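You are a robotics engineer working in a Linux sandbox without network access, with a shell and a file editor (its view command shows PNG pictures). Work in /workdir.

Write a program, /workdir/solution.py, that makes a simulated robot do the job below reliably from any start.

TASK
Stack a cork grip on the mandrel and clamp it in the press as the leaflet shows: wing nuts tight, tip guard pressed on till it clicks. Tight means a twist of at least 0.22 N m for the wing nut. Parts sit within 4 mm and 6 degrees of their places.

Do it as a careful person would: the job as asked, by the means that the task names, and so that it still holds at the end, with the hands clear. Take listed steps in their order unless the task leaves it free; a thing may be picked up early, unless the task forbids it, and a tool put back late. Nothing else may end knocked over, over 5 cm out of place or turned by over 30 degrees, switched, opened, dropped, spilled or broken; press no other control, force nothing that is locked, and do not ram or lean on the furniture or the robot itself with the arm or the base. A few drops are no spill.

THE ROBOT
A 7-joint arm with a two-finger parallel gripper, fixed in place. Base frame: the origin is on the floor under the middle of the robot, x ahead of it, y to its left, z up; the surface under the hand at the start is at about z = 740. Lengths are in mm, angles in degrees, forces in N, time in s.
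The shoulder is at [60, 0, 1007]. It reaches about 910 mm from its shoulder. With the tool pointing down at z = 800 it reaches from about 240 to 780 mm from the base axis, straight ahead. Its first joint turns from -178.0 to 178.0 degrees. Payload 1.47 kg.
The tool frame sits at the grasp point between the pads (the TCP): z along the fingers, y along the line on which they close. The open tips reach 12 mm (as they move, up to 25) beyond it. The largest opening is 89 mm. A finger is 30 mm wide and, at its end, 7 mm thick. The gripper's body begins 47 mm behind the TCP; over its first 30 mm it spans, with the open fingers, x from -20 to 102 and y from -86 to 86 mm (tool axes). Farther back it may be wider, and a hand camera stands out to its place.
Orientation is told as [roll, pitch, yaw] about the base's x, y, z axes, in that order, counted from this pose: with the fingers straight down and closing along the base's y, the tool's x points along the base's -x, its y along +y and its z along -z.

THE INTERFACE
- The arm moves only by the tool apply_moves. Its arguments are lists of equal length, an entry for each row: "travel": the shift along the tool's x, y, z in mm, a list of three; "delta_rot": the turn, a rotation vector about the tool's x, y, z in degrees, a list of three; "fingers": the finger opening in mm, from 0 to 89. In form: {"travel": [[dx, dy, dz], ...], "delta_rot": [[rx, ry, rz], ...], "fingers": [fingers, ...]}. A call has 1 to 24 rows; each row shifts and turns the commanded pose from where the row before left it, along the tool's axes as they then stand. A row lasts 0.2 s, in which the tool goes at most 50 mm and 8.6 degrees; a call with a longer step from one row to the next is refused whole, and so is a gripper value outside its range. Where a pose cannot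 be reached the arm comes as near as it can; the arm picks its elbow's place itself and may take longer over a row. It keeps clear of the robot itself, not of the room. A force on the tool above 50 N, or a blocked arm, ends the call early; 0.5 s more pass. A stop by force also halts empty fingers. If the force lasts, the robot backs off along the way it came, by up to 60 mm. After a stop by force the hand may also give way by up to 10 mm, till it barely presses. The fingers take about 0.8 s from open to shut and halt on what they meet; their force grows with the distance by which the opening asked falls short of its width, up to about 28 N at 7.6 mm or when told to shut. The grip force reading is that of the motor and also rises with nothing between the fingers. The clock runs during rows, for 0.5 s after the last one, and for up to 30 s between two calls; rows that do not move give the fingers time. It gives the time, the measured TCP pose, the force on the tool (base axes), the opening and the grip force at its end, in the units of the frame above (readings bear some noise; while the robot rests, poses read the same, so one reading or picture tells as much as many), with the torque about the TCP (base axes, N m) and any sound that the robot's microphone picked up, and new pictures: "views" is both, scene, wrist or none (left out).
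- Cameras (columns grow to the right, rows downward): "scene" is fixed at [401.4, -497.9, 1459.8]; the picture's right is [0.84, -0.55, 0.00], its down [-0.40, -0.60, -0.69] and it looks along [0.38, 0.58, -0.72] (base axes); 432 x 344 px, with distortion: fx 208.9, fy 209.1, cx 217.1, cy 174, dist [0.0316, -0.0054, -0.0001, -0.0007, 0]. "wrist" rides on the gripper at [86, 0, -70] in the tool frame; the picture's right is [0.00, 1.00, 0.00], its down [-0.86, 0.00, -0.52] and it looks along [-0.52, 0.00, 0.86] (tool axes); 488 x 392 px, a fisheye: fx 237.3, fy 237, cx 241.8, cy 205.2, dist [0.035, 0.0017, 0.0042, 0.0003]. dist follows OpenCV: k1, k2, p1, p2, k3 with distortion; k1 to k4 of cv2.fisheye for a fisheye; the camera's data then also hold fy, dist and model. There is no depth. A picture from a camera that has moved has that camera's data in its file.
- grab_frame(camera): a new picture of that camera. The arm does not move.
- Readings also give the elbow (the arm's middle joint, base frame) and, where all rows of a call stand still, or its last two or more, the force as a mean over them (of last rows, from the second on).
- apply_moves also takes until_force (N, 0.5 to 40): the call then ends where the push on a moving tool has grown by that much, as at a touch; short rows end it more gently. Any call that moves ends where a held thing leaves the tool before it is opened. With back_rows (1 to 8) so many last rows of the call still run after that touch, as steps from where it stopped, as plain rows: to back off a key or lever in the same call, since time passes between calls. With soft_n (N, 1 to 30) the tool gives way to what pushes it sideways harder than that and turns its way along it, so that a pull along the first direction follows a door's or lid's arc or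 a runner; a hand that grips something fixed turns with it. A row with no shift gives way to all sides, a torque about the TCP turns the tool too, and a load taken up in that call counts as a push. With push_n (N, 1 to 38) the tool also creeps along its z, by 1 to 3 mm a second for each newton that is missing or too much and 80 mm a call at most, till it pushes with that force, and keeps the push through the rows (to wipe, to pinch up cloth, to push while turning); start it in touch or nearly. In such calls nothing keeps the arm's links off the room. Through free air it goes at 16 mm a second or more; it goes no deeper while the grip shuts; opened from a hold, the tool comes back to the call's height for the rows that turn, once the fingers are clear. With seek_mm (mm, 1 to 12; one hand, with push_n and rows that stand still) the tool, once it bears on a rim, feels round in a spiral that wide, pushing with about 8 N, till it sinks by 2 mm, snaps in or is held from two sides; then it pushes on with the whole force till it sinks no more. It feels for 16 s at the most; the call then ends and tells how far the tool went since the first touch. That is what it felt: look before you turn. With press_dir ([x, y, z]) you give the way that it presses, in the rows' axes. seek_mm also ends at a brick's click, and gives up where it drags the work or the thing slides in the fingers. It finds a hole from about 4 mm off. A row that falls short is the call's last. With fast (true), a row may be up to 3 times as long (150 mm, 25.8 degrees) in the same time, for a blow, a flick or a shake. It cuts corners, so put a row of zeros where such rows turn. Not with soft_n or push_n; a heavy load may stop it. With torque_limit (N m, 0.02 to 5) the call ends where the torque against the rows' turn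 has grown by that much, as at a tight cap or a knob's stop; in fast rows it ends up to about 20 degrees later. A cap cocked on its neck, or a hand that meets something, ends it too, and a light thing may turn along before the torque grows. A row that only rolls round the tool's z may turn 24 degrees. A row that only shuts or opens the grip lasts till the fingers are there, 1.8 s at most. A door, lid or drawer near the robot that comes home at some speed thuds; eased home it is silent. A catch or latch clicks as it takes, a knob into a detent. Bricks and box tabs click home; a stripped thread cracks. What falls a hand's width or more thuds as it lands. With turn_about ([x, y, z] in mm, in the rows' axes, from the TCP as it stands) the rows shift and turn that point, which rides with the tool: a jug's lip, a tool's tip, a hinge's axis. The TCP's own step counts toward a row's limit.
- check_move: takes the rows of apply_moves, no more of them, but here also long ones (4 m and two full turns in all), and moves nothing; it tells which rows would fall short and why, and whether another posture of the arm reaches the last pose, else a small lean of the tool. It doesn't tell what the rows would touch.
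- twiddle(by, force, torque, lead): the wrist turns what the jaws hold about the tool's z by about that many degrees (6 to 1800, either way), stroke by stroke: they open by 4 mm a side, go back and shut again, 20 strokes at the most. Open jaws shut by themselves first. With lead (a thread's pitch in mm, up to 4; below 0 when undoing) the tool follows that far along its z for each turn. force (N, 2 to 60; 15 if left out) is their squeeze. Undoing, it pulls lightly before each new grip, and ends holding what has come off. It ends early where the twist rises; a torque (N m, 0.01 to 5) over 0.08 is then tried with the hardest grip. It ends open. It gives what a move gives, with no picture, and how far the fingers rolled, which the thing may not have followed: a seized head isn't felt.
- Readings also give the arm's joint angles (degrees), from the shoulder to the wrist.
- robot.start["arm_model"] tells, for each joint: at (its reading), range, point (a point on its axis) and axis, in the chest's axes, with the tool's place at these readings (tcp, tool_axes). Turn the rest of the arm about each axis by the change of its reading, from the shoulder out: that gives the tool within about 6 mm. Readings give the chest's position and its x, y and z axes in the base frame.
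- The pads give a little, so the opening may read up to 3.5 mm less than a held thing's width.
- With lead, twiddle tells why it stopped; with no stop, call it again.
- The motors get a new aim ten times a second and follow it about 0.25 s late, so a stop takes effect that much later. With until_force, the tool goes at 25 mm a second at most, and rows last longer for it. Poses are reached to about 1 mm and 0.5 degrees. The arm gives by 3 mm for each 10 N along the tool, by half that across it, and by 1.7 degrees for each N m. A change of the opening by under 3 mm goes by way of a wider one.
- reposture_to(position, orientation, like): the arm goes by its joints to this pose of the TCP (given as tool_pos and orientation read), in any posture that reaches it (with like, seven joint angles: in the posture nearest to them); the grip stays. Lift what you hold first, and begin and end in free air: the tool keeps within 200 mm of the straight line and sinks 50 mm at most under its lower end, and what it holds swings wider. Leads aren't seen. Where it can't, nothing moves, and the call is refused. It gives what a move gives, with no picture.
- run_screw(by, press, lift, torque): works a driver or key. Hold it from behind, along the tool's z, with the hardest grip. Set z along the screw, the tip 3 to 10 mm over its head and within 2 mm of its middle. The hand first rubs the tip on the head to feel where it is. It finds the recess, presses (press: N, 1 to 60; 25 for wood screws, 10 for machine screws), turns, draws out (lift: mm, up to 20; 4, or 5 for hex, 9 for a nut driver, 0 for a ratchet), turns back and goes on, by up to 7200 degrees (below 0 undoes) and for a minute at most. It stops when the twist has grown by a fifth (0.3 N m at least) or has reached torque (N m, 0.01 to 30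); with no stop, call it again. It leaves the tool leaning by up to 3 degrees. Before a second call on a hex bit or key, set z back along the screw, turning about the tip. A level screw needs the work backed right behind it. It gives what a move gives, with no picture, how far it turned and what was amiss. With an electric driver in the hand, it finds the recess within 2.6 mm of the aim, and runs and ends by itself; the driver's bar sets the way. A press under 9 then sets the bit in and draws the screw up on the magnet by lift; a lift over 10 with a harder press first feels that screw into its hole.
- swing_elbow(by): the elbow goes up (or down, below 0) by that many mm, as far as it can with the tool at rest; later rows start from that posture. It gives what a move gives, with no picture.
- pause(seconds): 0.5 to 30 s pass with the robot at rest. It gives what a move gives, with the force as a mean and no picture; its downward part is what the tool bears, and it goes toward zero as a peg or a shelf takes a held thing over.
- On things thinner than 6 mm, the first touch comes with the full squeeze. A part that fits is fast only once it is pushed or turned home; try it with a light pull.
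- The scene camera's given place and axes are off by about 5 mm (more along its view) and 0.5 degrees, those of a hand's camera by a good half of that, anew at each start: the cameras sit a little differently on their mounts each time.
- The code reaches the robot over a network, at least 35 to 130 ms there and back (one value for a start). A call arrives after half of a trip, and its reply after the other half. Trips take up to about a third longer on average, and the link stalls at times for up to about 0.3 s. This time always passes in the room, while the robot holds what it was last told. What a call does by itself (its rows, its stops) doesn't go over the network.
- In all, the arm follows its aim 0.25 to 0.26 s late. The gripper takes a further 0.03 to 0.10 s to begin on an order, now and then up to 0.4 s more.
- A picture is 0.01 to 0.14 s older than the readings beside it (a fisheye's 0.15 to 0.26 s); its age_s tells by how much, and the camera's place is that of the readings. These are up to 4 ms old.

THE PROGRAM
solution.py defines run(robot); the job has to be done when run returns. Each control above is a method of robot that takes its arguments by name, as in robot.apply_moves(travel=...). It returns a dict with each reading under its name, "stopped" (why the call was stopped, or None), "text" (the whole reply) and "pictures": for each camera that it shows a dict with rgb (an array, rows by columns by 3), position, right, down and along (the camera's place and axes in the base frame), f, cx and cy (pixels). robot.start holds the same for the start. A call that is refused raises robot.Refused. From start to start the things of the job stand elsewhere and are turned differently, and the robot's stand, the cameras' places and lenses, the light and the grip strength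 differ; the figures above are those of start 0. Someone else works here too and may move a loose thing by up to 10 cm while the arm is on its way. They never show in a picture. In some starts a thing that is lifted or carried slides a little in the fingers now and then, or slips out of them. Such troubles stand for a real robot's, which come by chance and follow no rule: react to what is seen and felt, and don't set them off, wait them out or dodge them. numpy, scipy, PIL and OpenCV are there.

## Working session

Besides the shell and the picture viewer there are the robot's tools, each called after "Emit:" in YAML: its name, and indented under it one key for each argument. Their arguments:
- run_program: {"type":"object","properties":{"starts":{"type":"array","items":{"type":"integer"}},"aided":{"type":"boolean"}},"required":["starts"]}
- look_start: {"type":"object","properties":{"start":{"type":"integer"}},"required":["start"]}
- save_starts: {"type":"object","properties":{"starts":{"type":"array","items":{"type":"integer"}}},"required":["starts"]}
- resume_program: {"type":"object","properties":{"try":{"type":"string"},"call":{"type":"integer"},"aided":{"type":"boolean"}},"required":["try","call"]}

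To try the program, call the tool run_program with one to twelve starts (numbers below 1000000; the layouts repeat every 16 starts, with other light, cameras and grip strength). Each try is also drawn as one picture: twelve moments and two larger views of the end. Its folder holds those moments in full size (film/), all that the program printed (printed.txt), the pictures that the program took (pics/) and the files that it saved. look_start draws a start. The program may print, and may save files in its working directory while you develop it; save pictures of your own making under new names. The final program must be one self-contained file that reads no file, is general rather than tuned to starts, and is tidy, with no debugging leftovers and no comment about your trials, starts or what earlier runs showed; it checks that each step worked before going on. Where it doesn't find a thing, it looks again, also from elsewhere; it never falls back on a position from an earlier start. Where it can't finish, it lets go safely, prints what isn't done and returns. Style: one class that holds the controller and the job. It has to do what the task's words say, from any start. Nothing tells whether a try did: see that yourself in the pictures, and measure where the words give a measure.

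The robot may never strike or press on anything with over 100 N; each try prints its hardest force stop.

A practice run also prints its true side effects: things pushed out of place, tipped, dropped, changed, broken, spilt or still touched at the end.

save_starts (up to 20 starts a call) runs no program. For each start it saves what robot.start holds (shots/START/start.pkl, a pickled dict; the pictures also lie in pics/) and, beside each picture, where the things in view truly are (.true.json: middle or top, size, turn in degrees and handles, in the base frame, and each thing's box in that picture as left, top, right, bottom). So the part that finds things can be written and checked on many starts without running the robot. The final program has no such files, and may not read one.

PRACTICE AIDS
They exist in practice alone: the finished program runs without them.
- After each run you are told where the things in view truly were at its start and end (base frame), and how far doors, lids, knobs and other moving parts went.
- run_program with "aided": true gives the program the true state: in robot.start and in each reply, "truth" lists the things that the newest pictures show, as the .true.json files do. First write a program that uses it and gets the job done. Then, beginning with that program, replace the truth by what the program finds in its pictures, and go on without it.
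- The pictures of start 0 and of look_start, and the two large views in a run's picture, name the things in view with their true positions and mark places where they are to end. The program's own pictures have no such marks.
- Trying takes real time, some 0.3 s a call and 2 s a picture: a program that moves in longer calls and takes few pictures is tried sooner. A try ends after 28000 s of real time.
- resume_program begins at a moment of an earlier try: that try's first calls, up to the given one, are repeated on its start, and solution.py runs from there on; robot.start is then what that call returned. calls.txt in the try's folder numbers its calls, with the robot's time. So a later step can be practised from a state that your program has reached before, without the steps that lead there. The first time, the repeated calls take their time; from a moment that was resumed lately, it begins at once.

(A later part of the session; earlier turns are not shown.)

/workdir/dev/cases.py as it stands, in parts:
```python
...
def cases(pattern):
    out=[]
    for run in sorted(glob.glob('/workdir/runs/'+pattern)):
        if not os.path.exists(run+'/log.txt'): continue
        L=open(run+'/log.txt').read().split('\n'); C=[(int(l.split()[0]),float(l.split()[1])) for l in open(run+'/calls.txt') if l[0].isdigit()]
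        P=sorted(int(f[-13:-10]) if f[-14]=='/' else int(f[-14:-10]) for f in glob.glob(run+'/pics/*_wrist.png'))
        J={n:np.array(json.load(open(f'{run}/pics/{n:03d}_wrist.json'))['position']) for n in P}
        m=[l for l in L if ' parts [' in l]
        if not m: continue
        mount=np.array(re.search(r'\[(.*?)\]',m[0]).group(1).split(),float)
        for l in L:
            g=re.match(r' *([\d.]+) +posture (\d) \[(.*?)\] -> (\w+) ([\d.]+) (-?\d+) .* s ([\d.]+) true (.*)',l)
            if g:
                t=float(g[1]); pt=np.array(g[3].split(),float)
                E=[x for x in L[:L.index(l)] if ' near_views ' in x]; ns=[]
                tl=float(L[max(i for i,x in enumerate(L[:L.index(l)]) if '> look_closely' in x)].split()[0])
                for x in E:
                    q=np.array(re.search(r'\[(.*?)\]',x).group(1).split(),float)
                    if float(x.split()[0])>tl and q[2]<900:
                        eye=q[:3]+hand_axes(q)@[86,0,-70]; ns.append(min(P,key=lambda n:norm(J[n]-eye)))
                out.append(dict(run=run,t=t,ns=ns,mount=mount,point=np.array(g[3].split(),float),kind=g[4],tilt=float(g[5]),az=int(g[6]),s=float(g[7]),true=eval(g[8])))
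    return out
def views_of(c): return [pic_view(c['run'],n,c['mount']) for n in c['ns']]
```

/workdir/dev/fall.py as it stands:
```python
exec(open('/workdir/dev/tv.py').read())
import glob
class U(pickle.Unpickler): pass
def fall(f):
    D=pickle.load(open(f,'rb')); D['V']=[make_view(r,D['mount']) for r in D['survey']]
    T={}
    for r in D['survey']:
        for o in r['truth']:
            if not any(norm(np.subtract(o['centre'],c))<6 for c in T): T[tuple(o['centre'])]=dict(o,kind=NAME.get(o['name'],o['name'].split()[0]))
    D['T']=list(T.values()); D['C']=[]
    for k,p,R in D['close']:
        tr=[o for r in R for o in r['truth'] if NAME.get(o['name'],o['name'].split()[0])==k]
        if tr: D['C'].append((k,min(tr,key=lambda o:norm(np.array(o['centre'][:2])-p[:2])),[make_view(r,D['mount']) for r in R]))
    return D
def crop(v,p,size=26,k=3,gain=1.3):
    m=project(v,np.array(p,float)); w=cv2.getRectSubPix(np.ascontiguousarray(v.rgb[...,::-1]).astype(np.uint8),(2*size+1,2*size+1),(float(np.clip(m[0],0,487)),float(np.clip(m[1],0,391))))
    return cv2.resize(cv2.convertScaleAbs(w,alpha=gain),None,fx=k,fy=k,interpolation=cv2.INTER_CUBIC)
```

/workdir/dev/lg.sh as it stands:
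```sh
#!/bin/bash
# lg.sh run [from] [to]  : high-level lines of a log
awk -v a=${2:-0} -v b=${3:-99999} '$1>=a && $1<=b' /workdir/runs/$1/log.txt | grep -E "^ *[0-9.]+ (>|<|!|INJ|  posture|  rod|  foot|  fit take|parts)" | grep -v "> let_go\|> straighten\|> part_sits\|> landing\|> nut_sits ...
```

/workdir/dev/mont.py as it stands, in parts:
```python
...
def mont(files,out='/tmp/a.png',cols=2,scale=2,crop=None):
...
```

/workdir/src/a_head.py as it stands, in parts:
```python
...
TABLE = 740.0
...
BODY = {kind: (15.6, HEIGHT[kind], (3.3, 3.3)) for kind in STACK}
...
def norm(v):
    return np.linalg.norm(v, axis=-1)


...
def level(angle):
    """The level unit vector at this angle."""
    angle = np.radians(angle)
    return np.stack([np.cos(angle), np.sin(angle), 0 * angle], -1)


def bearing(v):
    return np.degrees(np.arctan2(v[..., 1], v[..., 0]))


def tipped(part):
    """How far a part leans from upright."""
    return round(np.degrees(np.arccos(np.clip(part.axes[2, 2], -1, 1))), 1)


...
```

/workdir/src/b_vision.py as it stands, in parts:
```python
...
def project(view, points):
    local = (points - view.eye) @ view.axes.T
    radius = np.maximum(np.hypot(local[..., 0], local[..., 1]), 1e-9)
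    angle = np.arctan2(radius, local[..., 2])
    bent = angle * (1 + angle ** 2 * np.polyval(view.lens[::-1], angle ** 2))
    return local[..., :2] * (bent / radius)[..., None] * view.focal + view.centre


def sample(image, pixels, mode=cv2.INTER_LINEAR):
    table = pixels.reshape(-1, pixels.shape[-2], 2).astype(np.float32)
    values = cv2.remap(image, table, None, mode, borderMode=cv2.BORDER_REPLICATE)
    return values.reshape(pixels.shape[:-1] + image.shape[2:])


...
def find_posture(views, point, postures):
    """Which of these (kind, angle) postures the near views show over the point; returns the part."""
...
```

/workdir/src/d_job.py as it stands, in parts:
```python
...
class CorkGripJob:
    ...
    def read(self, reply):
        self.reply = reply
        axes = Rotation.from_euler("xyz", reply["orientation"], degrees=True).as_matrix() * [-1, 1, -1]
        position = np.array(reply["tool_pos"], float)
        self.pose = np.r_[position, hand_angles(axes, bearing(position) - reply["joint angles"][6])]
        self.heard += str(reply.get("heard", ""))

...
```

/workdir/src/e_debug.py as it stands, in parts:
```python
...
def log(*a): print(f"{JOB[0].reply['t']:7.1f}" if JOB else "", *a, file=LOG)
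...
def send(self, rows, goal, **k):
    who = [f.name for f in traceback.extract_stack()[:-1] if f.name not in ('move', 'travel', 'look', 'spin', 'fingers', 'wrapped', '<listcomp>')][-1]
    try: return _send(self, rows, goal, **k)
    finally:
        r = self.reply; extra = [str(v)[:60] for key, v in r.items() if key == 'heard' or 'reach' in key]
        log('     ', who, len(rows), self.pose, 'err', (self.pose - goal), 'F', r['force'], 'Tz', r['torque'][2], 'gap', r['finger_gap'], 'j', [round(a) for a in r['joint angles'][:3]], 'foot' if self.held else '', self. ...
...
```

View /tmp/a.png

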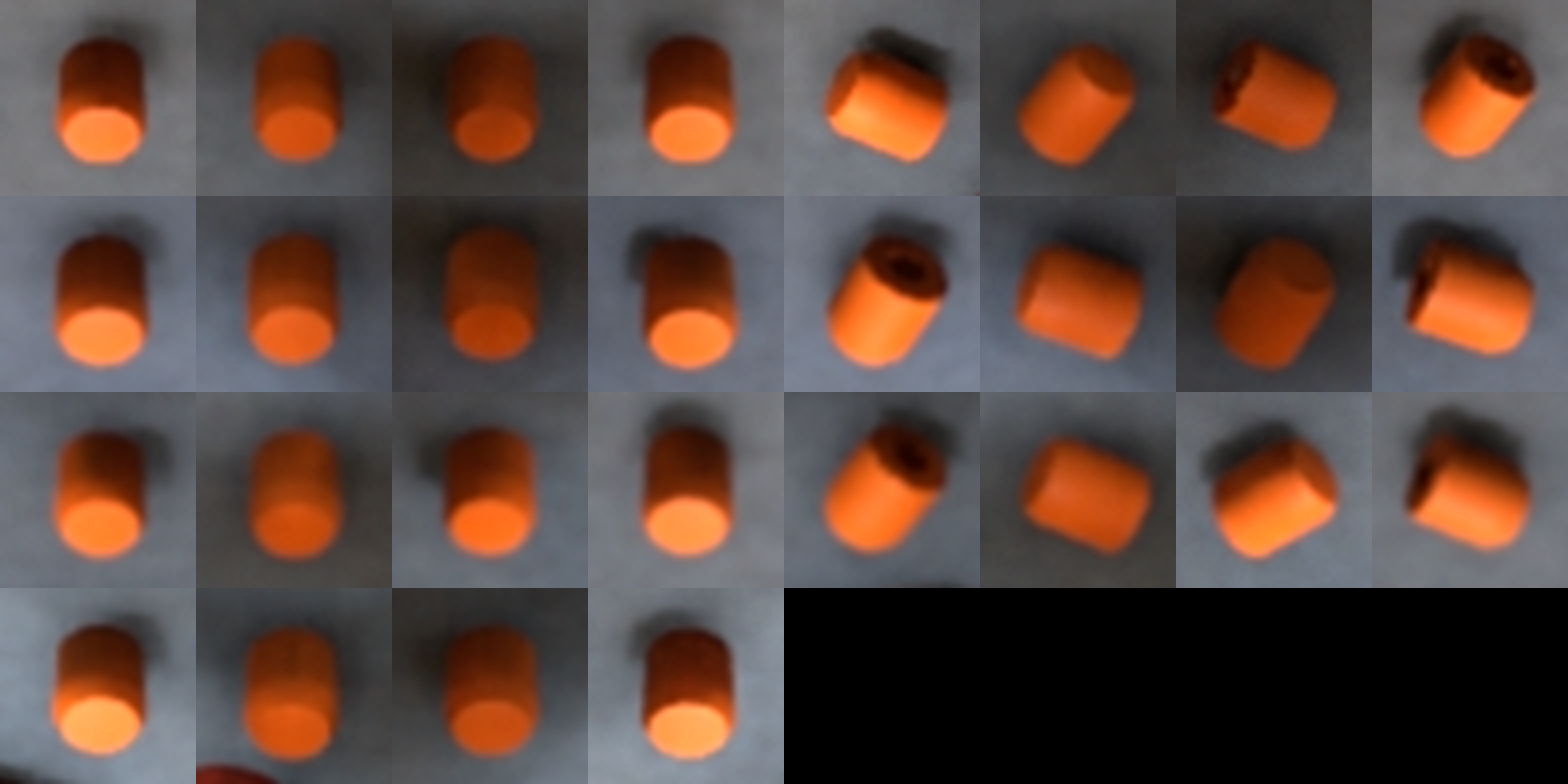

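```bash
cd /workdir && cat > /tmp/v.py <<'P'
exec(open('/workdir/dev/cases.py').read())
C=cases('039*3'); ims=[]
for c in C:
    if c['kind']=='guard':
        print(c['ns']);V=views_of(c); ims+=[crop(v,c['point']+[0,0,8],size=24,k=4) for v in V]
mont(ims,cols=8,scale=1)
P
python3 /tmp/v.py; sed -n '/ 853.4 > look_c/,/ 892.3   posture/p' runs/039_start3/log.txt | cut -c1-150
```

```text
[]
[]
[]
[]
[]
  853.4 > look_closely ('guard', array([ 700.3, -261.8,  740. ])) real 711
  859.6       send 14 [ 599.9   -0.4 1099.5    0.1   -0.3    0. ] err [-0.1 -0.4 -0.5  0.1 -0.3  0. ] F [0.2, 0.0, 0.5] Tz 0.0 gap 88.4 j [41, 20, -53
  859.6 > straighten real 713
  866.5       send 21 [ 666.7 -269.5 1008.2 -155.4   -0.2   -0.1] err [ 1.6  1.3 -1.8  0.1 -0.2 -0.1] F [0.5, 0.4, -0.6] Tz 0.01 gap 69.7 j [-14, 47, 
  868.5       send 7 [ 671.2 -273.4  799.7 -155.3   -0.     0.1] err [-1.8  0.9 -0.3  0.2 -0.   0.1] F [-0.4, 0.3, 0.2] Tz -0.02 gap 69.7 j [-10, 53, 
  870.4       send 6 [ 666.2 -273.  1011.4 -155.4   -0.     0.2] err [ 0.7 -2.2  1.4 -0.1 -0.   0.1] F [0.1, -0.6, -0.8] Tz 0.01 gap 69.7 j [-14, 48, 
  874.7       send 18 [ 713.7 -287.9 1009.8  -65.6   14.8    0. ] err [ 1.   1.2 -0.2 -0.1 -0.2  0. ] F [0.1, 0.3, -0.4] Tz -0.02 gap 69.7 j [-14, 47,
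  876.8       send 7 [ 714.9 -288.6  800.1  -65.6   14.8    0. ] err [ 2.2  0.5  0.1 -0.1 -0.2  0. ] F [0.4, 0.3, -0.4] Tz -0.01 gap 69.7 j [-12, 53, 
  878.8       send 6 [ 710.7 -287.2 1010.2  -65.6   14.8    0.1] err [-3.8  1.5  0.2 -0.  -0.   0.1] F [0.2, -0.1, 0.4] Tz -0.02 gap 69.7 j [-13, 46, 
  882.0       send 13 [ 729.2 -250.2 1010.5   24.6   15.    -0.2] err [ 1.6 -0.8  0.5  0.1 -0.  -0.2] F [1.0, -0.7, 0.3] Tz 0.01 gap 69.7 j [-27, 47, 
  884.0       send 7 [ 727.7 -248.5  803.    24.6   14.9   -0.2] err [ 0.1  0.9  3.   0.1 -0.1 -0.2] F [-0.3, -0.1, 0.0] Tz 0.0 gap 69.7 j [-28, 52, 8
  886.1       send 6 [ 729.9 -249.  1006.9   24.6   15.    -0.3] err [ 2.2 -0.3 -3.1  0.   0.1 -0.1] F [0.1, 0.5, 0.7] Tz 0.01 gap 69.7 j [-27, 47, 7]
  890.3       send 18 [ 680.2 -233.6 1009.7  114.6    0.3   -0.1] err [-0.9 -1.6 -0.3  0.1  0.3 -0.1] F [-0.6, 0.0, -0.2] Tz 0.02 gap 69.7 j [-28, 46,
  892.3       send 7 [ 687.4 -232.5  798.6  114.6   -0.     0.1] err [-0.5  2.  -1.4  0.1 -0.   0.1] F [0.9, 0.2, 0.4] Tz 0.01 gap 69.7 j [-30, 52, 15
  892.3   posture 4 [ 700.3 -261.8  740. ] -> guard 90.0 -92 [ 699.8 -261.2  747.8] s 0.87 true ([700.0, -261.0, 748.0], [739.0, 757.0], -8.0, 90)Traceback (most recent call last):
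  File "/tmp/v.py", line 6, in <module>
    mont(ims,cols=8,scale=1)
    ~~~~^^^^^^^^^^^^^^^^^^^^
  File "/workdir/dev/mont.py", line 10, in mont
    h=max(i.shape[0] for i in ims);w=max(i.shape[1] for i in ims)
ValueError: max() iterable argument is empty
```

```bash
cd /workdir && sed -i "s/if ' near_views ' in x\]/if ' near_views ' in x or '   send ' in x]/" dev/cases.py && sed -i "s/'fingers', 'wrapped', '<listcomp>')/'fingers', 'wrapped', '<listcomp>', 'send')/" src/e_debug.py && python3 /tmp/v.py
```

```text
[416, 419, 422, 425]
[440, 443, 446, 450]
[463, 466, 469, 473]
[487, 490, 493, 497]
[702, 705, 708, 711]
```

View /tmp/a.png

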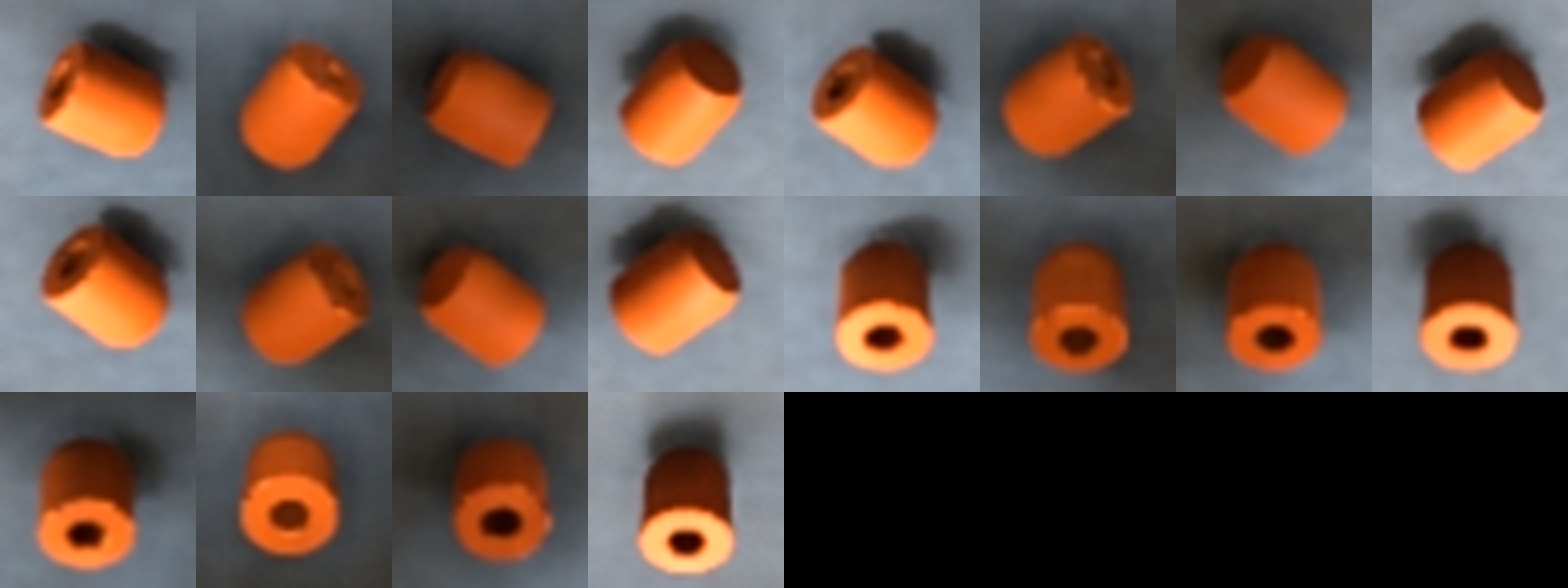

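```bash
cd /workdir && W=330 dev/lg.sh 039_start2 0 700 | grep -v "feel_in\|part_sits"
```

```text
 3.5 > attempt finding the parts
 29.9 parts [-0.6 1.3 -3.4 -0. 0.2 -0.2] bar 714 -277 0.83; long 679 277 0.77; plain 512 42 0.77; long 629 471 0.72; red 376 -105 0.91; plain 525 331 0.77; plain 505 267 0.78; red 393 -389 0.90; green 585 -264 0.72; black 747 101 0.67; black 804 4 0.66; guard 466 -3 0.93; nut 619 377 0.76; nut 643 -109 0.68; press 600 30 0.65; h
 29.9 > attempt fetching parts
 29.9 > attempt mandrel
 53.1 INJECTED DROP mandrel 7 10 [ 599. 29. 1001.8 15.4 20.3 0. ]
 82.4 rod ((89.4), -150, ([656.8, -64.1, 744.2]), 0.68)
 82.4 parts [-0.6 1.3 -3.4 -0. 0.2 -0.2] bar 714 -277 0.82; plain 512 43 0.77; red 393 -389 0.88; red 376 -105 0.91; long 678 277 0.77; plain 525 331 0.79; plain 504 267 0.79; long 628 471 0.75; green 585 -264 0.71; black 804 4 0.67; black 746 101 0.66; guard 465 -3 0.96; nut 643 -109 0.69; nut 619 377 0.74; mandrel 749 -12 0.68
 82.4 > take ('mandrel', (89.4), ([677.7, -52.2, 766.1, 29.7, -7. , 0. ]), 6, 20, 85, None, 108)
 97.0 fit take mandrel [747.4 -11.3 743. ] d [-1. -1.2 0. ] [ 0. -0. 0.1] s 0.66 true ([657.0, -64.0, 745.0], [739.0, 751.0], -54.0, 89)
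 104.9 < landing [ 487.4 -141.7 762.7 83.1 -6.6 -0. ]
 113.8 > take ('mandrel', (90.0), ([ 483.6, -165. , 768.6, 82.9, 29. , 0. ]), 6, 20, 105, (-61.0), 17)
 119.5 fit take mandrel [497.2 -59.7 743. ] d [ 0.4 -0.8 0. ] [ 0. -0. -0.2] s 0.66 true ([484.0, -163.0, 743.0], [739.0, 746.0], -7.0, 90)
 134.3 foot [-0.5 0.6 0. ] true ([722.0, 193.0, 884.0], [778.0, 990.0], 118.0, 0)
 164.5 foot [-0.7 -0.2 0. ] true ([601.0, 42.0, 883.0], [777.0, 989.0], 119.0, 3)
 177.8 > attempt long
 177.8 > take ('long', (0.0), ([678.5, 277.1, 769.5, 22.2, 0. , 0. ]), 31.5, 45.5, 12.7, 0, 0)
 183.1 fit take long [678. 277.4 740. ] d [-0.4 0.3 0. ] [0. 0. 0.] s 0.77 true ([679.0, 277.0, 753.0], [740.0, 765.0], 138.0, 0)
 191.0 INJECTED DROP long 3 6 [ 661.4 269.2 1006.6 21.8 -0.1 -0.3]
 193.0 ! take the long left the fingers
 223.0 > look_closely ('long', ([696.4, 298.4, 740. ]))
 256.8 posture 4 [696.4 298.4 740. ] -> long 90.0 48 [693.5 296.9 755.6] s 0.57 true ([694.0, 297.0, 756.0], [739.0, 773.0], 135.0, 90)
 256.8 > look_closely ('nut', ([631.9, 458.8, 740. ]))
 276.1 posture 3 [631.9 458.8 740. ] -> guard 90.0 135 [634.3 466.2 747.8] s 0.49 true None
 276.1 parts [-0.6 1.3 -3.4 -0. 0.2 -0.2] bar 714 -277 0.85; long 628 472 0.71; plain 512 42 0.77; plain 525 331 0.76; red 377 -105 0.91; plain 505 267 0.78; red 392 -389 0.92; green 585 -264 0.72; black 747 101 0.68; black 804 4 0.69; guard 466 -3 0.95; nut 618 376 0.76; nut 642 -109 0.68; long 685 287 0.57; press 600 30 0.65; 
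 276.1 > take ('long', (0.0), ([628.7, 471.8, 772.1, 36.9, 12. , 0. ]), 31.5, 45.5, 12.7, 12, 4)
 285.8 fit take long [627.6 470.7 740. ] d [-0.8 -0.9 0. ] [0. 0. 0.] s 0.76 true ([628.0, 471.0, 753.0], [740.0, 765.0], 173.0, 0)
 294.9 INJECTED DROP long 1 10 [ 600.5 288.6 1013.1 22.1 11.8 0.1]
 326.1 > look_closely ('long', ([552.2, 304.7, 740. ]))
 364.0 posture 4 [552.2 304.7 740. ] -> long 90.0 109 [551.9 304.9 755.6] s 0.65 true ([552.0, 305.0, 756.0], [738.0, 774.0], 20.0, 90)
 364.0 > look_closely ('long', ([694.8, 298.9, 740. ]))
 402.2 posture 4 [694.8 298.9 740. ] -> long 90.0 45 [693.6 296.7 755.6] s 0.62 true ([694.0, 297.0, 756.0], [739.0, 773.0], 135.0, 90)
 402.2 > look_closely ('plain', ([502.5, 327.8, 740. ]))
 437.5 posture 4 [502.5 327.8 740. ] -> plain 0.0 0 [502.2 328. 746.4] s 0.75 true ([502.0, 328.0, 746.0], [740.0, 753.0], 82.0, 0)
 437.5 parts [-0.6 1.3 -3.4 -0. 0.2 -0.2] bar 714 -277 0.84; plain 512 42 0.76; red 376 -105 0.92; red 393 -389 0.90; plain 505 267 0.78; green 585 -264 0.72; black 747 101 0.67; black 804 4 0.66; guard 466 -2 0.94; nut 643 -109 0.67; nut 619 377 0.76; long 556 293 0.65; long 685 288 0.62; plain 502 328 0.75; press 600 30 0.65; 
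 437.5 > take ('long', (90.0), ([547.9, 316.5, 769.9, -70.8, 55. , 0. ]), 31.5, 45.5, 12.7, np.int64(-35), 36)
 450.8 fit take long [555.4 293.6 755.6] d [ 0.4 -0.8 0. ] [0. 0. 0.9] s 0.76 true ([552.0, 305.0, 756.0], [738.0, 774.0], 20.0, 90)
 457.5 < landing [426.7 309.5 763.2 36. -35. -0. ]
 468.1 > look_closely ('long', ([416.6, 301. , 740. ]))
 502.8 posture 4 [416.6 301. 740. ] -> long 0.0 0 [416. 302.8 752.7] s 0.75 true ([416.0, 303.0, 753.0], [740.0, 765.0], 138.0, 0)
 502.8 > take ('long', (0.0), ([416. , 302.8, 769.5, 36.1, 0. , 0. ]), 31.5, 45.5, 12.7, 0, 0)
 512.1 fit take long [416.1 302.7 740. ] d [ 0.1 -0.1 0. ] [0. 0. 0.] s 0.76 true ([416.0, 303.0, 753.0], [740.0, 765.0], 138.0, 0)
 536.9 > attempt long
 536.9 > take ('long', (90.0), ([691.2, 294.3, 772.3, 45.1, 33. , 0. ]), 31.5, 45.5, 12.7, np.int64(-35), 38)
 541.3 fit take long [684.8 288. 755.6] d [ 0.1 -0.3 0. ] [ 0. -0. 0.1] s 0.70 true ([694.0, 297.0, 756.0], [739.0, 773.0], 135.0, 90)
 547.6 < landing [493.7 165.8 737.8 18.6 -34.9 0. ]
 555.3 > look_closely ('long', ([482. , 160.2, 740. ]))
 586.2 posture 4 [482. 160.2 740. ] -> plain 90.0 57 [489.4 157.2 755.6] s 0.47 true ([512.0, 42.0, 746.0], [740.0, 753.0], -4.0, 0)
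 620.2 > look_closely ('long', ([493.8, 165.3, 740. ]))
 650.5 posture 4 [493.8 165.3 740. ] -> long 0.0 0 [493.8 164.8 752.7] s 0.75 true ([494.0, 165.0, 753.0], [740.0, 765.0], 109.0, 180)
 650.5 parts [-0.6 0.9 -3.4 -0. 0.2 -0.2] bar 714 -277 0.82; red 393 -388 0.89; plain 502 328 0.78; plain 512 42 0.72; red 376 -105 0.91; plain 505 267 0.78; green 585 -264 0.72; black 804 4 0.68; black 746 101 0.65; guard 466 -2 0.96; nut 643 -109 0.68; nut 619 377 0.75; long 494 165 0.75; press 600 30 0.65; holder 730 201 0.67
 650.5 > take ('long', (0.0), ([493.8, 164.8, 769.5, 18.5, 0. , 0. ]), 31.5, 45.5, 12.7, 0, 0)
 660.0 fit take long [493.9 164.7 740. ] d [ 0.1 -0.1 0. ] [0. 0. 0.] s 0.76 true ([494.0, 165.0, 753.0], [740.0, 765.0], 109.0, 180)
 683.4 > attempt nut
 683.4 > take ('nut', (0.0), ([619.3, 377.5, 766.6, -55.9, 0. , 0. ]), 16, 30, 0, 0, 3)
 689.4 fit take nut [618.8 378.1 740. ] d [-0.5 0.6 0. ] [0. 0. 0.1] s 0.81 true ([619.0, 377.0, 750.0], [740.0, 760.0], -55.0, 0)
 696.3 ! take the fingers closed to 0 mm at the nut part
```

```bash
cd /workdir && W=200 dev/lg.sh 039_start1 0 1100 | grep -v " parts \|part_sits"; W=200 dev/lg.sh 039_start3 0 230 | grep -v " parts \|part_sits"
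```

```text
 3.7 > attempt finding the parts
 29.1 > attempt fetching parts
 29.1 > attempt mandrel
 50.3 INJECTED DROP mandrel 1 10 [ 692.9 75.8 1001.7 11.8 20.3 -0.1]
 79.3 rod ((89.7), -117, ([703.9, -27.4, 755.5]), 0.77)
 79.3 > take ('mandrel', (89.7), ([694.5, -45.8, 779.7, 62.9, 41. , 0. ]), 6, 20, 120, (-48.7), 31)
 97.9 fit take mandrel [751. 66.2 754.9] d [-0.7 -1.2 0. ] [ 0. -0. -0.] s 0.74 true ([703.0, -28.0, 756.0], [751.0, 760.0], 150.0, 89)
 112.4 foot [ 1.7 -2.1 0. ] true ([721.0, 144.0, 884.0], [777.0, 990.0], 140.0, 1)
 112.4 > feel_in [729.8 150.1 770. ] 129.79099453505717 10 4
 123.9 < feel_in True
 145.9 foot [-0.4 -0.1 0. ] true ([600.0, -9.0, 881.0], [775.0, 987.0], 140.0, 1)
 145.9 > feel_in [599.8 -20.2 765. ] 11.67483334247111 10 4
 150.0 < feel_in True
 156.8 > attempt long
 156.8 > take ('long', (0.0), ([782.4, 75.9, 770.9, 5.5, 6. , 0. ]), 31.5, 45.5, 12.7, 6, 2)
 160.6 fit take long [785.5 76. 740. ] d [ 0.5 -0.2 0. ] [0. 0. 0.] s 0.86 true ([785.0, 76.0, 753.0], [740.0, 765.0], 74.0, 0)
 165.6 INJECTED DROP long 1 6 [764.6 75.8 927.3 5.9 6. -0.1]
 166.9 ! take the long left the fingers
 196.3 > look_closely ('long', ([781.7, 64.8, 740. ]))
 227.0 posture 4 [781.7 64.8 740. ] -> long 0.0 0 [783.3 65.4 752.7] s 0.65 true ([782.0, 65.0, 753.0], [740.0, 765.0], 78.0, 0)
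 227.0 > take ('long', (0.0), ([780.8, 65.2, 770.9, 4.8, 6. , 0. ]), 31.5, 45.5, 12.7, 6, 2)
 238.8 fit take long [781.3 64.3 740. ] d [-2. -1.1 0. ] [0. 0. 0.] s 0.87 true ([782.0, 65.0, 753.0], [740.0, 765.0], 78.0, 0)
 248.1 INJECTED DROP long 1 5 [ 610.7 -3.7 1020.4 0.5 6.1 -0.3]
 277.2 > look_closely ('long', ([750.5, -4.7, 740. ]))
 309.3 posture 4 [750.5 -4.7 740. ] -> long 90.0 70 [750.8 -5.3 755.6] s 0.60 true ([751.0, -5.0, 756.0], [735.0, 777.0], 163.0, 90)
 309.3 > take ('long', (0.0), ([865.3, 153.5, 773.7, 10.1, 29. , 0. ]), 31.5, 45.5, 12.7, 29, 12)
 319.8 fit take long [867.2 153.6 740. ] d [ 0. -0.2 0. ] [0. 0. 0.] s 0.88 true ([868.0, 154.0, 753.0], [740.0, 765.0], 62.0, 0)
 329.7 > feel_in [599.1 -19.9 955. ] -0.2090054649428339 9 3
 333.9 < feel_in True
 339.7 > attempt long
 339.7 > take ('long', (90.0), ([746.7, -16.9, 769.9, 70.2, 55. , 0. ]), 31.5, 45.5, 12.7, np.int64(-35), 35)
 344.6 fit take long [746.8 -18. 755.6] d [-0.5 0.5 0. ] [ 0. -0. 1.2] s 0.81 true ([751.0, -5.0, 756.0], [735.0, 777.0], 163.0, 90)
 352.4 < landing [ 511.3 -185.1 740.9 -19.9 -34.7 0. ]
 361.1 > look_closely ('long', ([ 498.5, -181.3, 740. ]))
 390.0 posture 4 [ 498.5 -181.3 740. ] -> long 0.0 0 [ 498.9 -181.7 752.7] s 0.83 true ([499.0, -182.0, 753.0], [740.0, 765.0], 137.0, 0)
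 390.0 > take ('long', (0.0), ([ 498.9, -181.7, 769.5, -20. , 0. , 0. ]), 31.5, 45.5, 12.7, 0, 0)
 399.1 fit take long [ 498.4 -181.7 740. ] d [-0.5 0. 0. ] [0. 0. 0.] s 0.82 true ([499.0, -182.0, 753.0], [740.0, 765.0], 137.0, 0)
 408.4 > feel_in [599.1 -19.9 955. ] -0.2090054649428339 9 3
 412.4 < feel_in True
 417.6 > attempt nut
 417.6 > take ('nut', (0.0), ([ 443.3, -299.1, 766.6, 2. , 0. , 0. ]), 16, 30, 0, 0, 1)
 421.6 fit take nut [ 443.8 -299.1 740. ] d [ 0.5 -0.1 0. ] [0. 0. 0.4] s 0.90 true ([444.0, -299.0, 750.0], [740.0, 760.0], 2.0, 0)
 430.2 INJECTED DROP nut 5 9 [ 584. -0.1 1011.9 0.2 -0. 0. ]
 458.6 > look_closely ('nut', ([522.5, -88.8, 740. ]))
 492.2 posture 4 [522.5 -88.8 740. ] -> nut 120.0 166 [524. -87.5 749.3] s 0.84 true ([520.0, -86.0, 746.0], [734.0, 758.0], 76.0, 120)
 492.2 > take ('nut', (0.0), ([489.5, 220.3, 766.6, -58.6, 0. , 0. ]), 16, 30, 0, 0, 3)
 505.2 fit take nut [489.7 220.8 740. ] d [0.2 0.5 0. ] [ 0. 0. -0.8] s 0.91 true ([490.0, 220.0, 750.0], [740.0, 760.0], -59.0, 0)
 513.6 INJECTED DROP nut 5 8 [ 601.8 39.3 1011.9 -0.1 -0.2 -0. ]
 542.4 > look_closely ('nut', ([522.6, -86.3, 740. ]))
 570.1 posture 4 [522.6 -86.3 740. ] -> nut 120.0 167 [523.7 -87.5 749.3] s 0.85 true ([520.0, -86.0, 746.0], [734.0, 758.0], 76.0, 120)
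 570.1 > look_closely ('nut', ([556.3, 199.7, 740. ]))
 608.9 posture 4 [556.3 199.7 740. ] -> nut 120.0 134 [558. 197.9 749.3] s 0.86 true ([555.0, 201.0, 746.0], [734.0, 758.0], 42.0, 120)
 608.9 > take ('nut', (120.0), ([544.6, 212. , 766.8, -46.4, 55. , 0. ]), 39, 53, 14, (-35.0), 65)
 622.9 fit take nut [560.2 195.6 751.8] d [-0. -1.2 0. ] [-0. 0. -1.1] s 0.94 true ([555.0, 201.0, 746.0], [734.0, 758.0], 42.0, 120)
 630.0 < landing [533. 226.3 763.1 23. -35. 0. ]
 642.8 > look_closely ('nut', ([515.6, 217.6, 740. ]))
 673.8 posture 4 [515.6 217.6 740. ] -> nut 0.0 0 [520. 219.7 745. ] s 0.86 true ([520.0, 220.0, 750.0], [740.0, 760.0], 114.0, 0)
 673.8 > take ('nut', (0.0), ([520. , 219.7, 766.6, -66.2, 0. , 0. ]), 16, 30, 0, 0, 4)
 688.1 fit take nut [520.1 220.3 740. ] d [0.1 0.6 0. ] [0. 0. 0.1] s 0.90 true ([520.0, 220.0, 750.0], [740.0, 760.0], 114.0, 0)
 700.9 > feel_in [600. 39.8 941.5] -0.2090054649428339 1.15 5
 703.9 < feel_in True
 708.5 < nut_sits True
 708.5 > attempt nut
 708.5 > take ('nut', (120.0), ([515.8, -85.6, 768.7, -13.4, 25. , 0. ]), 39, 53, 14, None, 147)
 711.9 fit take nut [527.8 -87.9 751.8] d [-0.5 -0.3 0. ] [ 0. 0. -0.3] s 0.87 true ([520.0, -86.0, 746.0], [734.0, 758.0], 76.0, 120)
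 718.8 < landing [ 480.4 -148. 757.3 -108.6 24.7 0. ]
 727.3 > look_closely ('nut', ([ 477.8, -161.3, 751.8]))
 753.7 posture 4 [ 479.2 -157.2 740. ] -> nut 120.0 72 [ 478.4 -157.9 749.3] s 0.84 true ([480.0, -154.0, 746.0], [734.0, 758.0], -19.0, 120)
 753.7 > take ('nut', (120.0), ([ 481.6, -147.6, 769. , 72.4, -33. , 0. ]), 39, 53, 14, (55.0), 80)
 764.4 fit take nut [ 477.8 -163.2 751.8] d [-1.1 0.9 0. ] [-0. -0. -1.2] s 0.85 true ([480.0, -154.0, 746.0], [734.0, 758.0], -19.0, 120)
 771.4 < landing [ 471. -175.9 754.8 71.4 54.8 0. ]
 781.2 > look_closely ('nut', ([ 477.7, -158.4, 740. ]))
 820.5 posture 4 [ 477.7 -158.4 740. ] -> nut 0.0 0 [ 477.2 -160.6 745. ] s 0.85 true ([477.0, -160.0, 750.0], [740.0, 760.0], -20.0, 0)
 820.5 > take ('nut', (0.0), ([ 477.2, -160.6, 766.6, -19.4, 0. , 0. ]), 16, 30, 0, 0, 0)
 831.7 fit take nut [ 477.1 -160.3 740. ] d [-0.1 0.3 0. ] [ 0. 0. -0.5] s 0.89 true ([477.0, -160.0, 750.0], [740.0, 760.0], -20.0, 0)
 843.7 > feel_in [599.5 -80.2 941.5] -0.2090054649428339 1.15 5
 846.5 < feel_in True
 849.5 < nut_sits True
 849.5 > attempt tightening
 849.5 > attempt guard
 849.5 > take ('guard', (0.0), ([492.8, -74.4, 769. , -38.6, 0. , 0. ]), 16.0, 30.0, 9.0, 0, 1)
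 853.2 fit take guard [492.6 -74.6 740. ] d [-0.2 -0.3 0. ] [0. 0. 0.] s 1.09 true ([493.0, -75.0, 749.0], [740.0, 758.0], -137.0, 0)
 862.5 > feel_in [601. -21.1 955. ] -0.2090054649428339 6 3
 866.2 < feel_in True
 871.0 > guard_sits
 875.1 < guard_sits False
 903.9 > guard_sits
 912.3 < guard_sits False
 938.4 > guard_sits
 946.7 < guard_sits False
 978.3 > guard_sits
 986.6 < guard_sits False
 1013.1 > guard_sits
 1021.6 < guard_sits True
 3.5 > attempt finding the parts
 29.8 > attempt fetching parts
 29.8 > attempt mandrel
 51.7 INJECTED DROP mandrel 3 10 [ 719.4 29.7 1000.4 10.8 19.9 0.1]
 81.5 rod ((89.5), -104, ([728.2, -11.1, 743.9]), 0.67)
 81.5 > take ('mandrel', (89.5), ([724.2, -26.7, 768.6, 75.7, 29. , 0. ]), 6, 20, 120, (-60.5), 88)
 97.4 fit take mandrel [754. 90.4 743. ] d [-0.1 -1.2 0. ] [-0. -0. -0.1] s 0.70 true ([727.0, -12.0, 743.0], [739.0, 747.0], -14.0, 90)
 113.9 foot [ 1.1 -1.3 0. ] true ([771.0, 143.0, 886.0], [780.0, 992.0], 97.0, 1)
 113.9 > feel_in [779.9 150.5 770. ] 130.18606813531864 10 4
 118.4 < feel_in True
 145.1 foot [0.5 0.1 0. ] true ([647.0, -9.0, 881.0], [775.0, 987.0], 96.0, 1)
 145.1 > feel_in [649.6 -19.8 765. ] 10.945377837686358 10 4
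 149.4 < feel_in True
 156.2 > attempt long
 156.2 > take ('long', (0.0), ([525.2, 82.2, 769.5, 8.9, 0. , 0. ]), 31.5, 45.5, 12.7, 0, 0)
 159.6 fit take long [524.6 81.7 740. ] d [-0.6 -0.4 0. ] [0. 0. 0.] s 0.81 true ([525.0, 82.0, 753.0], [740.0, 765.0], 136.0, 0)
 168.5 INJECTED DROP long 1 4 [ 627.5 -20.7 1021.9 0.1 0.1 0.1]
 203.0 > look_closely ('long', ([ 590.6, -116.4, 740. ]))
```

```bash
cd /workdir && for f in runs/0[0-3]*/log.txt; do case $f in *037_*|*039_*) continue;; esac; grep -B2 "left the tool" $f | cut -c1-150 | sed "s|^|${f:5:12} |; s/  */ /g; s/err \[[^]]*\]//; s/F \[[^]]*\] Tz [-0-9.]*//; s/j \[[^]]*\]//" ; grep -o "stopped in row [0-9]*: the held" $f; done | head -120
```

```text
033_start36/ 201.9 take 1 [539.7 212.5 766.8 21.6 -0. 0.1]   gap 30.8  
033_start36/ 203.8 take 6 [ 540.5 215.8 1008.5 21.6 -0. 0.1]   gap 30.8 
033_start36/ 205.7 thread_on_tip 5 [ 577.7 28.5 1027.1 -0.5 -0.2 -0.1]   gap 0.0 j [1
stopped in row 5: the held
038_start105 365.7 take 1 [ 433.8 -444.1 766.7 -42.8 -0. -0.2]   gap 16.0 j [-29, 39, 
038_start105 367.6 take 6 [ 431.4 -443.3 1010. -42.8 0.2 0.2]   gap 16.0 j [-27, 23, 
038_start105 370.7 add_nut 12 [ 588.9 17.2 1008.4 -1.7 -0.4 -0.1]   gap 0.1 j [
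stopped in row 12: the held
038_start110 143.5 take 1 [356.4 28.4 766.2 4.6 -0. 0. ]   gap 31.7  
038_start110 145.4 take 6 [ 354.4 29.7 1007.6 4.6 -0. 0. ]   gap 31.7 j [15, -36, -
038_start110 148.3 thread_on_tip 7 [ 579.7 -167.2 1019.5 0.1 0.4 0.1]   gap 0.0 j [
stopped in row 7: the held
038_start114 605.4 take 1 [464.9 -2.8 769.1 -40.2 0.4 -0.1]   gap 15.8  
038_start114 607.1 take 6 [ 465. -1.7 1009.6 -40.2 0.4 -0.1]   gap 15.8 j [4, -14, 
038_start114 609.0 thread_on_tip 6 [ 561.2 25.7 1019.8 -6.5 0.2 -0.1]   gap 0
stopped in row 6: the held
```

```bash
cd /workdir && W=200 dev/lg.sh 038_start105 355 480 | grep -v " parts "; W=200 dev/lg.sh 038_start114 600 720 | grep -v " parts "; grep -h "left the tool" -r runs/03[3-8]*/log.txt | cut -c150-400 | head -3; for s in 102 105 106 107 109 110; do echo $s; cat runs/036_start$s/printed.txt | head -3; done; grep -i -h "held thing" -r runs/036*/ --include=*.txt | head
```

```text
 356.9 < part_sits True
 356.9 > attempt nut
 356.9 > take ('nut', (0.0), ([ 434.8, -444. , 766.6, -43. , 0. , 0. ]), 16, 30, 0, 0, 0)
 361.7 fit take nut [ 434.1 -444.1 740. ] d [-0.8 -0.1 0. ] [0. 0. 0.3] s 0.86 true ([434.0, -444.0, 750.0], [740.0, 760.0], 137.0, 0)
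 398.1 > look_closely ('nut', ([ 534.3, -137.5, 740. ]))
 424.4 posture 4 [ 534.3 -137.5 740. ] -> nut 0.0 0 [ 534.1 -138.1 745. ] s 0.82 true ([534.0, -138.0, 750.0], [740.0, 760.0], 178.0, 0)
 424.4 > take ('nut', (0.0), ([ 531.5, -138. , 768. , -1.1, 6. , 0. ]), 16, 30, 0, 6, 2)
 439.8 fit take nut [ 534.1 -137.6 740. ] d [0. 0.5 0. ] [ 0. 0. -0.5] s 0.85 true ([534.0, -138.0, 750.0], [740.0, 760.0], 178.0, 0)
 452.9 > feel_in [599.9 40. 941.5] -0.1935479780236733 1.15 5
 455.9 < feel_in True
 459.1 < nut_sits True
 459.1 > attempt nut
 459.1 > take ('nut', (0.0), ([569.2, 171.4, 766.6, 127.1, 0. , 0. ]), 16, 30, 0, 0, 4)
 465.0 fit take nut [569.4 170.7 740. ] d [ 0.2 -0.6 0. ] [0. 0. 0.2] s 0.88 true ([570.0, 171.0, 750.0], [740.0, 760.0], -53.0, 0)
 600.9 fit take guard [465.3 -2.2 740. ] d [-0.3 1. 0. ] [0. 0. 0.] s 0.99 true ([466.0, -3.0, 749.0], [740.0, 758.0], -47.0, 0)
 635.8 > look_closely ('guard', ([445.9, 120.8, 740. ]))
 661.5 posture 4 [445.9 120.8 740. ] -> guard 0.0 0 [447.5 120.7 749. ] s 0.88 true ([447.0, 120.0, 749.0], [740.0, 758.0], -11.0, 0)
 661.5 > take ('guard', (0.0), ([447.5, 120.7, 769. , 15.1, 0. , 0. ]), 16.0, 30.0, 9.0, 0, 0)
 672.6 fit take guard [446.4 120.5 740. ] d [-1.1 -0.2 0. ] [0. 0. 0.] s 1.00 true ([447.0, 120.0, 749.0], [740.0, 758.0], -11.0, 0)
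 682.2 > feel_in [599.3 29.8 955. ] -0.07855937790156986 6 3
 685.9 < feel_in True
 689.8 > guard_sits
 691.7 < guard_sits True
16, 8, -14]   stopped in row 5: the held thing left the tool; the commanded pose is  thud
[6, 10, -5]   stopped in row 12: the held thing left the tool; the commanded pose is thud
[4, 14, -26]   stopped in row 7: the held thing left the tool; the commanded pose is  thud
102
105
long: the long left the fingers
long: the long part is no longer where it was
long: the long part is no longer where it was
106
long: the fingers closed to 0 mm at the long part
bar: the bar left the fingers
Done: the grip is stacked and clamped, and the tip guard is on.
107
mandrel: the mandrel left the fingers
mandrel: the mandrel is not in its holder
mandrel: the mandrel is not in its holder
109
red: the fingers closed to 0 mm at the red part
bar: the bar left the fingers
nut: the nut left the fingers
110
mandrel: the mandrel left the fingers
mandrel: the mandrel is not in its holder
mandrel: the mandrel is not in its holdercat: runs/036_start102/printed.txt: No such file or directory
```

```bash
cd /workdir && cat > /tmp/v.py <<'P'
exec(open('/workdir/dev/cases.py').read())
from multiprocessing import Pool
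cv2.setNumThreads(1)
BODY['guard']=(7.8,18.0,(0,0))
def ends(views,part):
    out=[]
    for z,sign in ((0,-1),(18,1)):
        c=part.place+z*part.axes[:,2]; n=sign*part.axes[:,2]; r=[]
        for v in views:
            if (v.eye-c)@n>0.3*norm(v.eye-c):
                disc=lambda rad: sample(v.log[...,0],project(v,c+rad*level(np.arange(0,360,30))@part.axes.T),cv2.INTER_CUBIC)
                a,b=disc(1.8),disc(5.2); r.append((np.median(b)-a.mean(), np.median(b)-a.min(), np.r_[a,disc(3.2)].std()))
        out.append(np.array(r))
    return out
def one(a):
    name,V,pt=a
    p=find_posture(V,pt,[('guard',0),('guard',90)]); e=ends(V,p)
    return f'{name} -> {tipped(p)} {bearing(p.axes[:,2]):.0f} s {p.strength:.2f} foot {e[0].tolist() and e[0].mean(0)} n{len(e[0])} top {e[1].tolist() and e[1].mean(0)} n{len(e[1])}'
A=[(f"{c['run'][-10:]} {c['t']} {c['true'][2:]}",views_of(c),c['point']) for c in cases('03[89]*') if c['kind']=='guard' and c['true']]
for f in sorted(glob.glob('/workdir/runs/037*/fall.pkl')):
    A+=[(f"{f[-17:-9]} {o['yaw'],o['tilt']}",V,np.r_[np.array(o['centre'][:2])+[2,-2],TABLE]) for k,o,V in fall(f)['C'] if k=='guard']
with Pool(2) as p:
    for r in p.map(one,A): print(r)
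P
python3 /tmp/v.py
```

```text
8_start105 765.5 (-40.0, 0) -> 0.0 0 s 0.93 foot [] n0 top [-0.03 -0.01  0.02] n2
8_start114 661.5 (-11.0, 0) -> 0.0 0 s 0.92 foot [] n0 top [-0.04 -0.03  0.01] n4
039_start3 892.3 (-8.0, 90) -> 90.0 -93 s 0.87 foot [0.03 0.13 0.09] n1 top [-0.07 -0.03  0.07] n1
039_start3 948.7 (-21.0, 90) -> 90.0 70 s 0.86 foot [0.17 0.45 0.2 ] n2 top [-0.01  0.09  0.09] n2
039_start3 1002.4 (-24.0, 90) -> 90.0 -113 s 0.87 foot [-0.05  0.03  0.09] n2 top [0.08 0.27 0.15] n2
039_start3 1058.2 (156.0, 180) -> 0.0 0 s 0.89 foot [] n0 top [1.04 1.43 0.45] n4
039_start3 1428.0 (-171.0, 180) -> 0.0 0 s 0.90 foot [] n0 top [1.07 1.43 0.43] n4
7_start0 (137.0, 0) -> 0.0 0 s 0.93 foot [] n0 top [-0.05 -0.03  0.02] n4
7_start0 (174.0, 90) -> 90.0 -94 s 0.91 foot [0.45 0.59 0.14] n1 top [-0.03  0.07  0.09] n1
_start10 (-49.0, 0) -> 0.0 0 s 0.90 foot [] n0 top [-0.04 -0.02  0.02] n4
_start10 (-111.0, 90) -> 90.0 164 s 0.83 foot [-0.15 -0.08  0.08] n1 top [0.02 0.42 0.22] n1
7_start2 (-47.0, 0) -> 0.0 0 s 0.89 foot [] n0 top [-0.06 -0.05  0.01] n4
7_start2 (-76.0, 90) -> 90.0 13 s 0.84 foot [0.45 0.56 0.13] n2 top [-0.07  0.02  0.1 ] n2
7_start3 (11.0, 0) -> 0.0 0 s 0.91 foot [] n0 top [-0.05 -0.04  0.01] n4
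7_start3 (11.0, 0) -> 0.0 0 s 0.88 foot [] n0 top [-0.04 -0.03  0.01] n4
7_start6 (-23.0, 0) -> 0.0 0 s 0.91 foot [] n0 top [-0.03 -0.02  0.01] n4
7_start6 (-3.0, 0) -> 0.0 0 s 0.91 foot [] n0 top [-0.03 -0.02  0.01] n4
```

```bash
cd /workdir && python3 - <<'P'
s=open('/tmp/v.py').read()
a=s.index('def ends'); b=s.index('def one')
s=s[:a]+'''def ends(views,part):
    out=[]
    for z,sign in ((0,-1),(18,1)):
        c=part.place+z*part.axes[:,2]; n=sign*part.axes[:,2]; r=[]
        for v in views:
            if (v.eye-c)@n>0.15*norm(v.eye-c):
                across=np.cross(n,v.eye-c); across/=norm(across)
                pts=c+np.linspace(-2,2,9)[:,None,None]*n+np.array([-5.2,-1.2,0,1.2,5.2])[:,None]*across
                red=sample(v.log[...,0],project(v,pts),cv2.INTER_CUBIC)
                r.append((red[:,[0,4]].min(1)-red[:,1:4].mean(1)).max())
        out.append(np.array(r))
    return out
'''+s[b:]
s=s.replace("foot {e[0].tolist() and e[0].mean(0)} n{len(e[0])} top {e[1].tolist() and e[1].mean(0)} n{len(e[1])}","foot {e[0]} top {e[1]}")
open('/tmp/v.py','w').write(s)
P
python3 /tmp/v.py
```

```text
8_start105 765.5 (-40.0, 0) -> 0.0 0 s 0.93 foot [] top [-0.1  -0.05]
8_start114 661.5 (-11.0, 0) -> 0.0 0 s 0.92 foot [] top [-0.04 -0.05 -0.02 -0.02]
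039_start3 892.3 (-8.0, 90) -> 90.0 -93 s 0.87 foot [ 0.14 -0.08] top [ 0.08 -0.02]
039_start3 948.7 (-21.0, 90) -> 90.0 70 s 0.86 foot [0.32 0.04] top [-0.05 -0.08]
039_start3 1002.4 (-24.0, 90) -> 90.0 -113 s 0.87 foot [-0.07 -0.16] top [ 0.29 -0.09]
039_start3 1058.2 (156.0, 180) -> 0.0 0 s 0.89 foot [] top [1.55 1.02 1.42 1.69]
039_start3 1428.0 (-171.0, 180) -> 0.0 0 s 0.90 foot [] top [1.55 0.91 1.5  1.66]
7_start0 (137.0, 0) -> 0.0 0 s 0.93 foot [] top [-0.07 -0.09 -0.03 -0.08]
7_start0 (174.0, 90) -> 90.0 -94 s 0.91 foot [-0.07  0.45] top [-0.17 -0.13]
_start10 (-49.0, 0) -> 0.0 0 s 0.90 foot [] top [-0.05 -0.05 -0.06 -0.04]
_start10 (-111.0, 90) -> 90.0 164 s 0.83 foot [-0.34 -0.34] top [0.39 0.13]
7_start2 (-47.0, 0) -> 0.0 0 s 0.89 foot [] top [-0.05 -0.1  -0.07 -0.05]
7_start2 (-76.0, 90) -> 90.0 13 s 0.84 foot [0.44 0.43] top [-0.04 -0.2 ]
7_start3 (11.0, 0) -> 0.0 0 s 0.91 foot [] top [-0.03 -0.09 -0.07 -0.04]
7_start3 (11.0, 0) -> 0.0 0 s 0.88 foot [] top [-0.01 -0.12 -0.07 -0.07]
7_start6 (-23.0, 0) -> 0.0 0 s 0.91 foot [] top [-0.04 -0.06 -0.07 -0.1 ]
7_start6 (-3.0, 0) -> 0.0 0 s 0.91 foot [] top [-0.01 -0.06 -0.06 -0.07]
```

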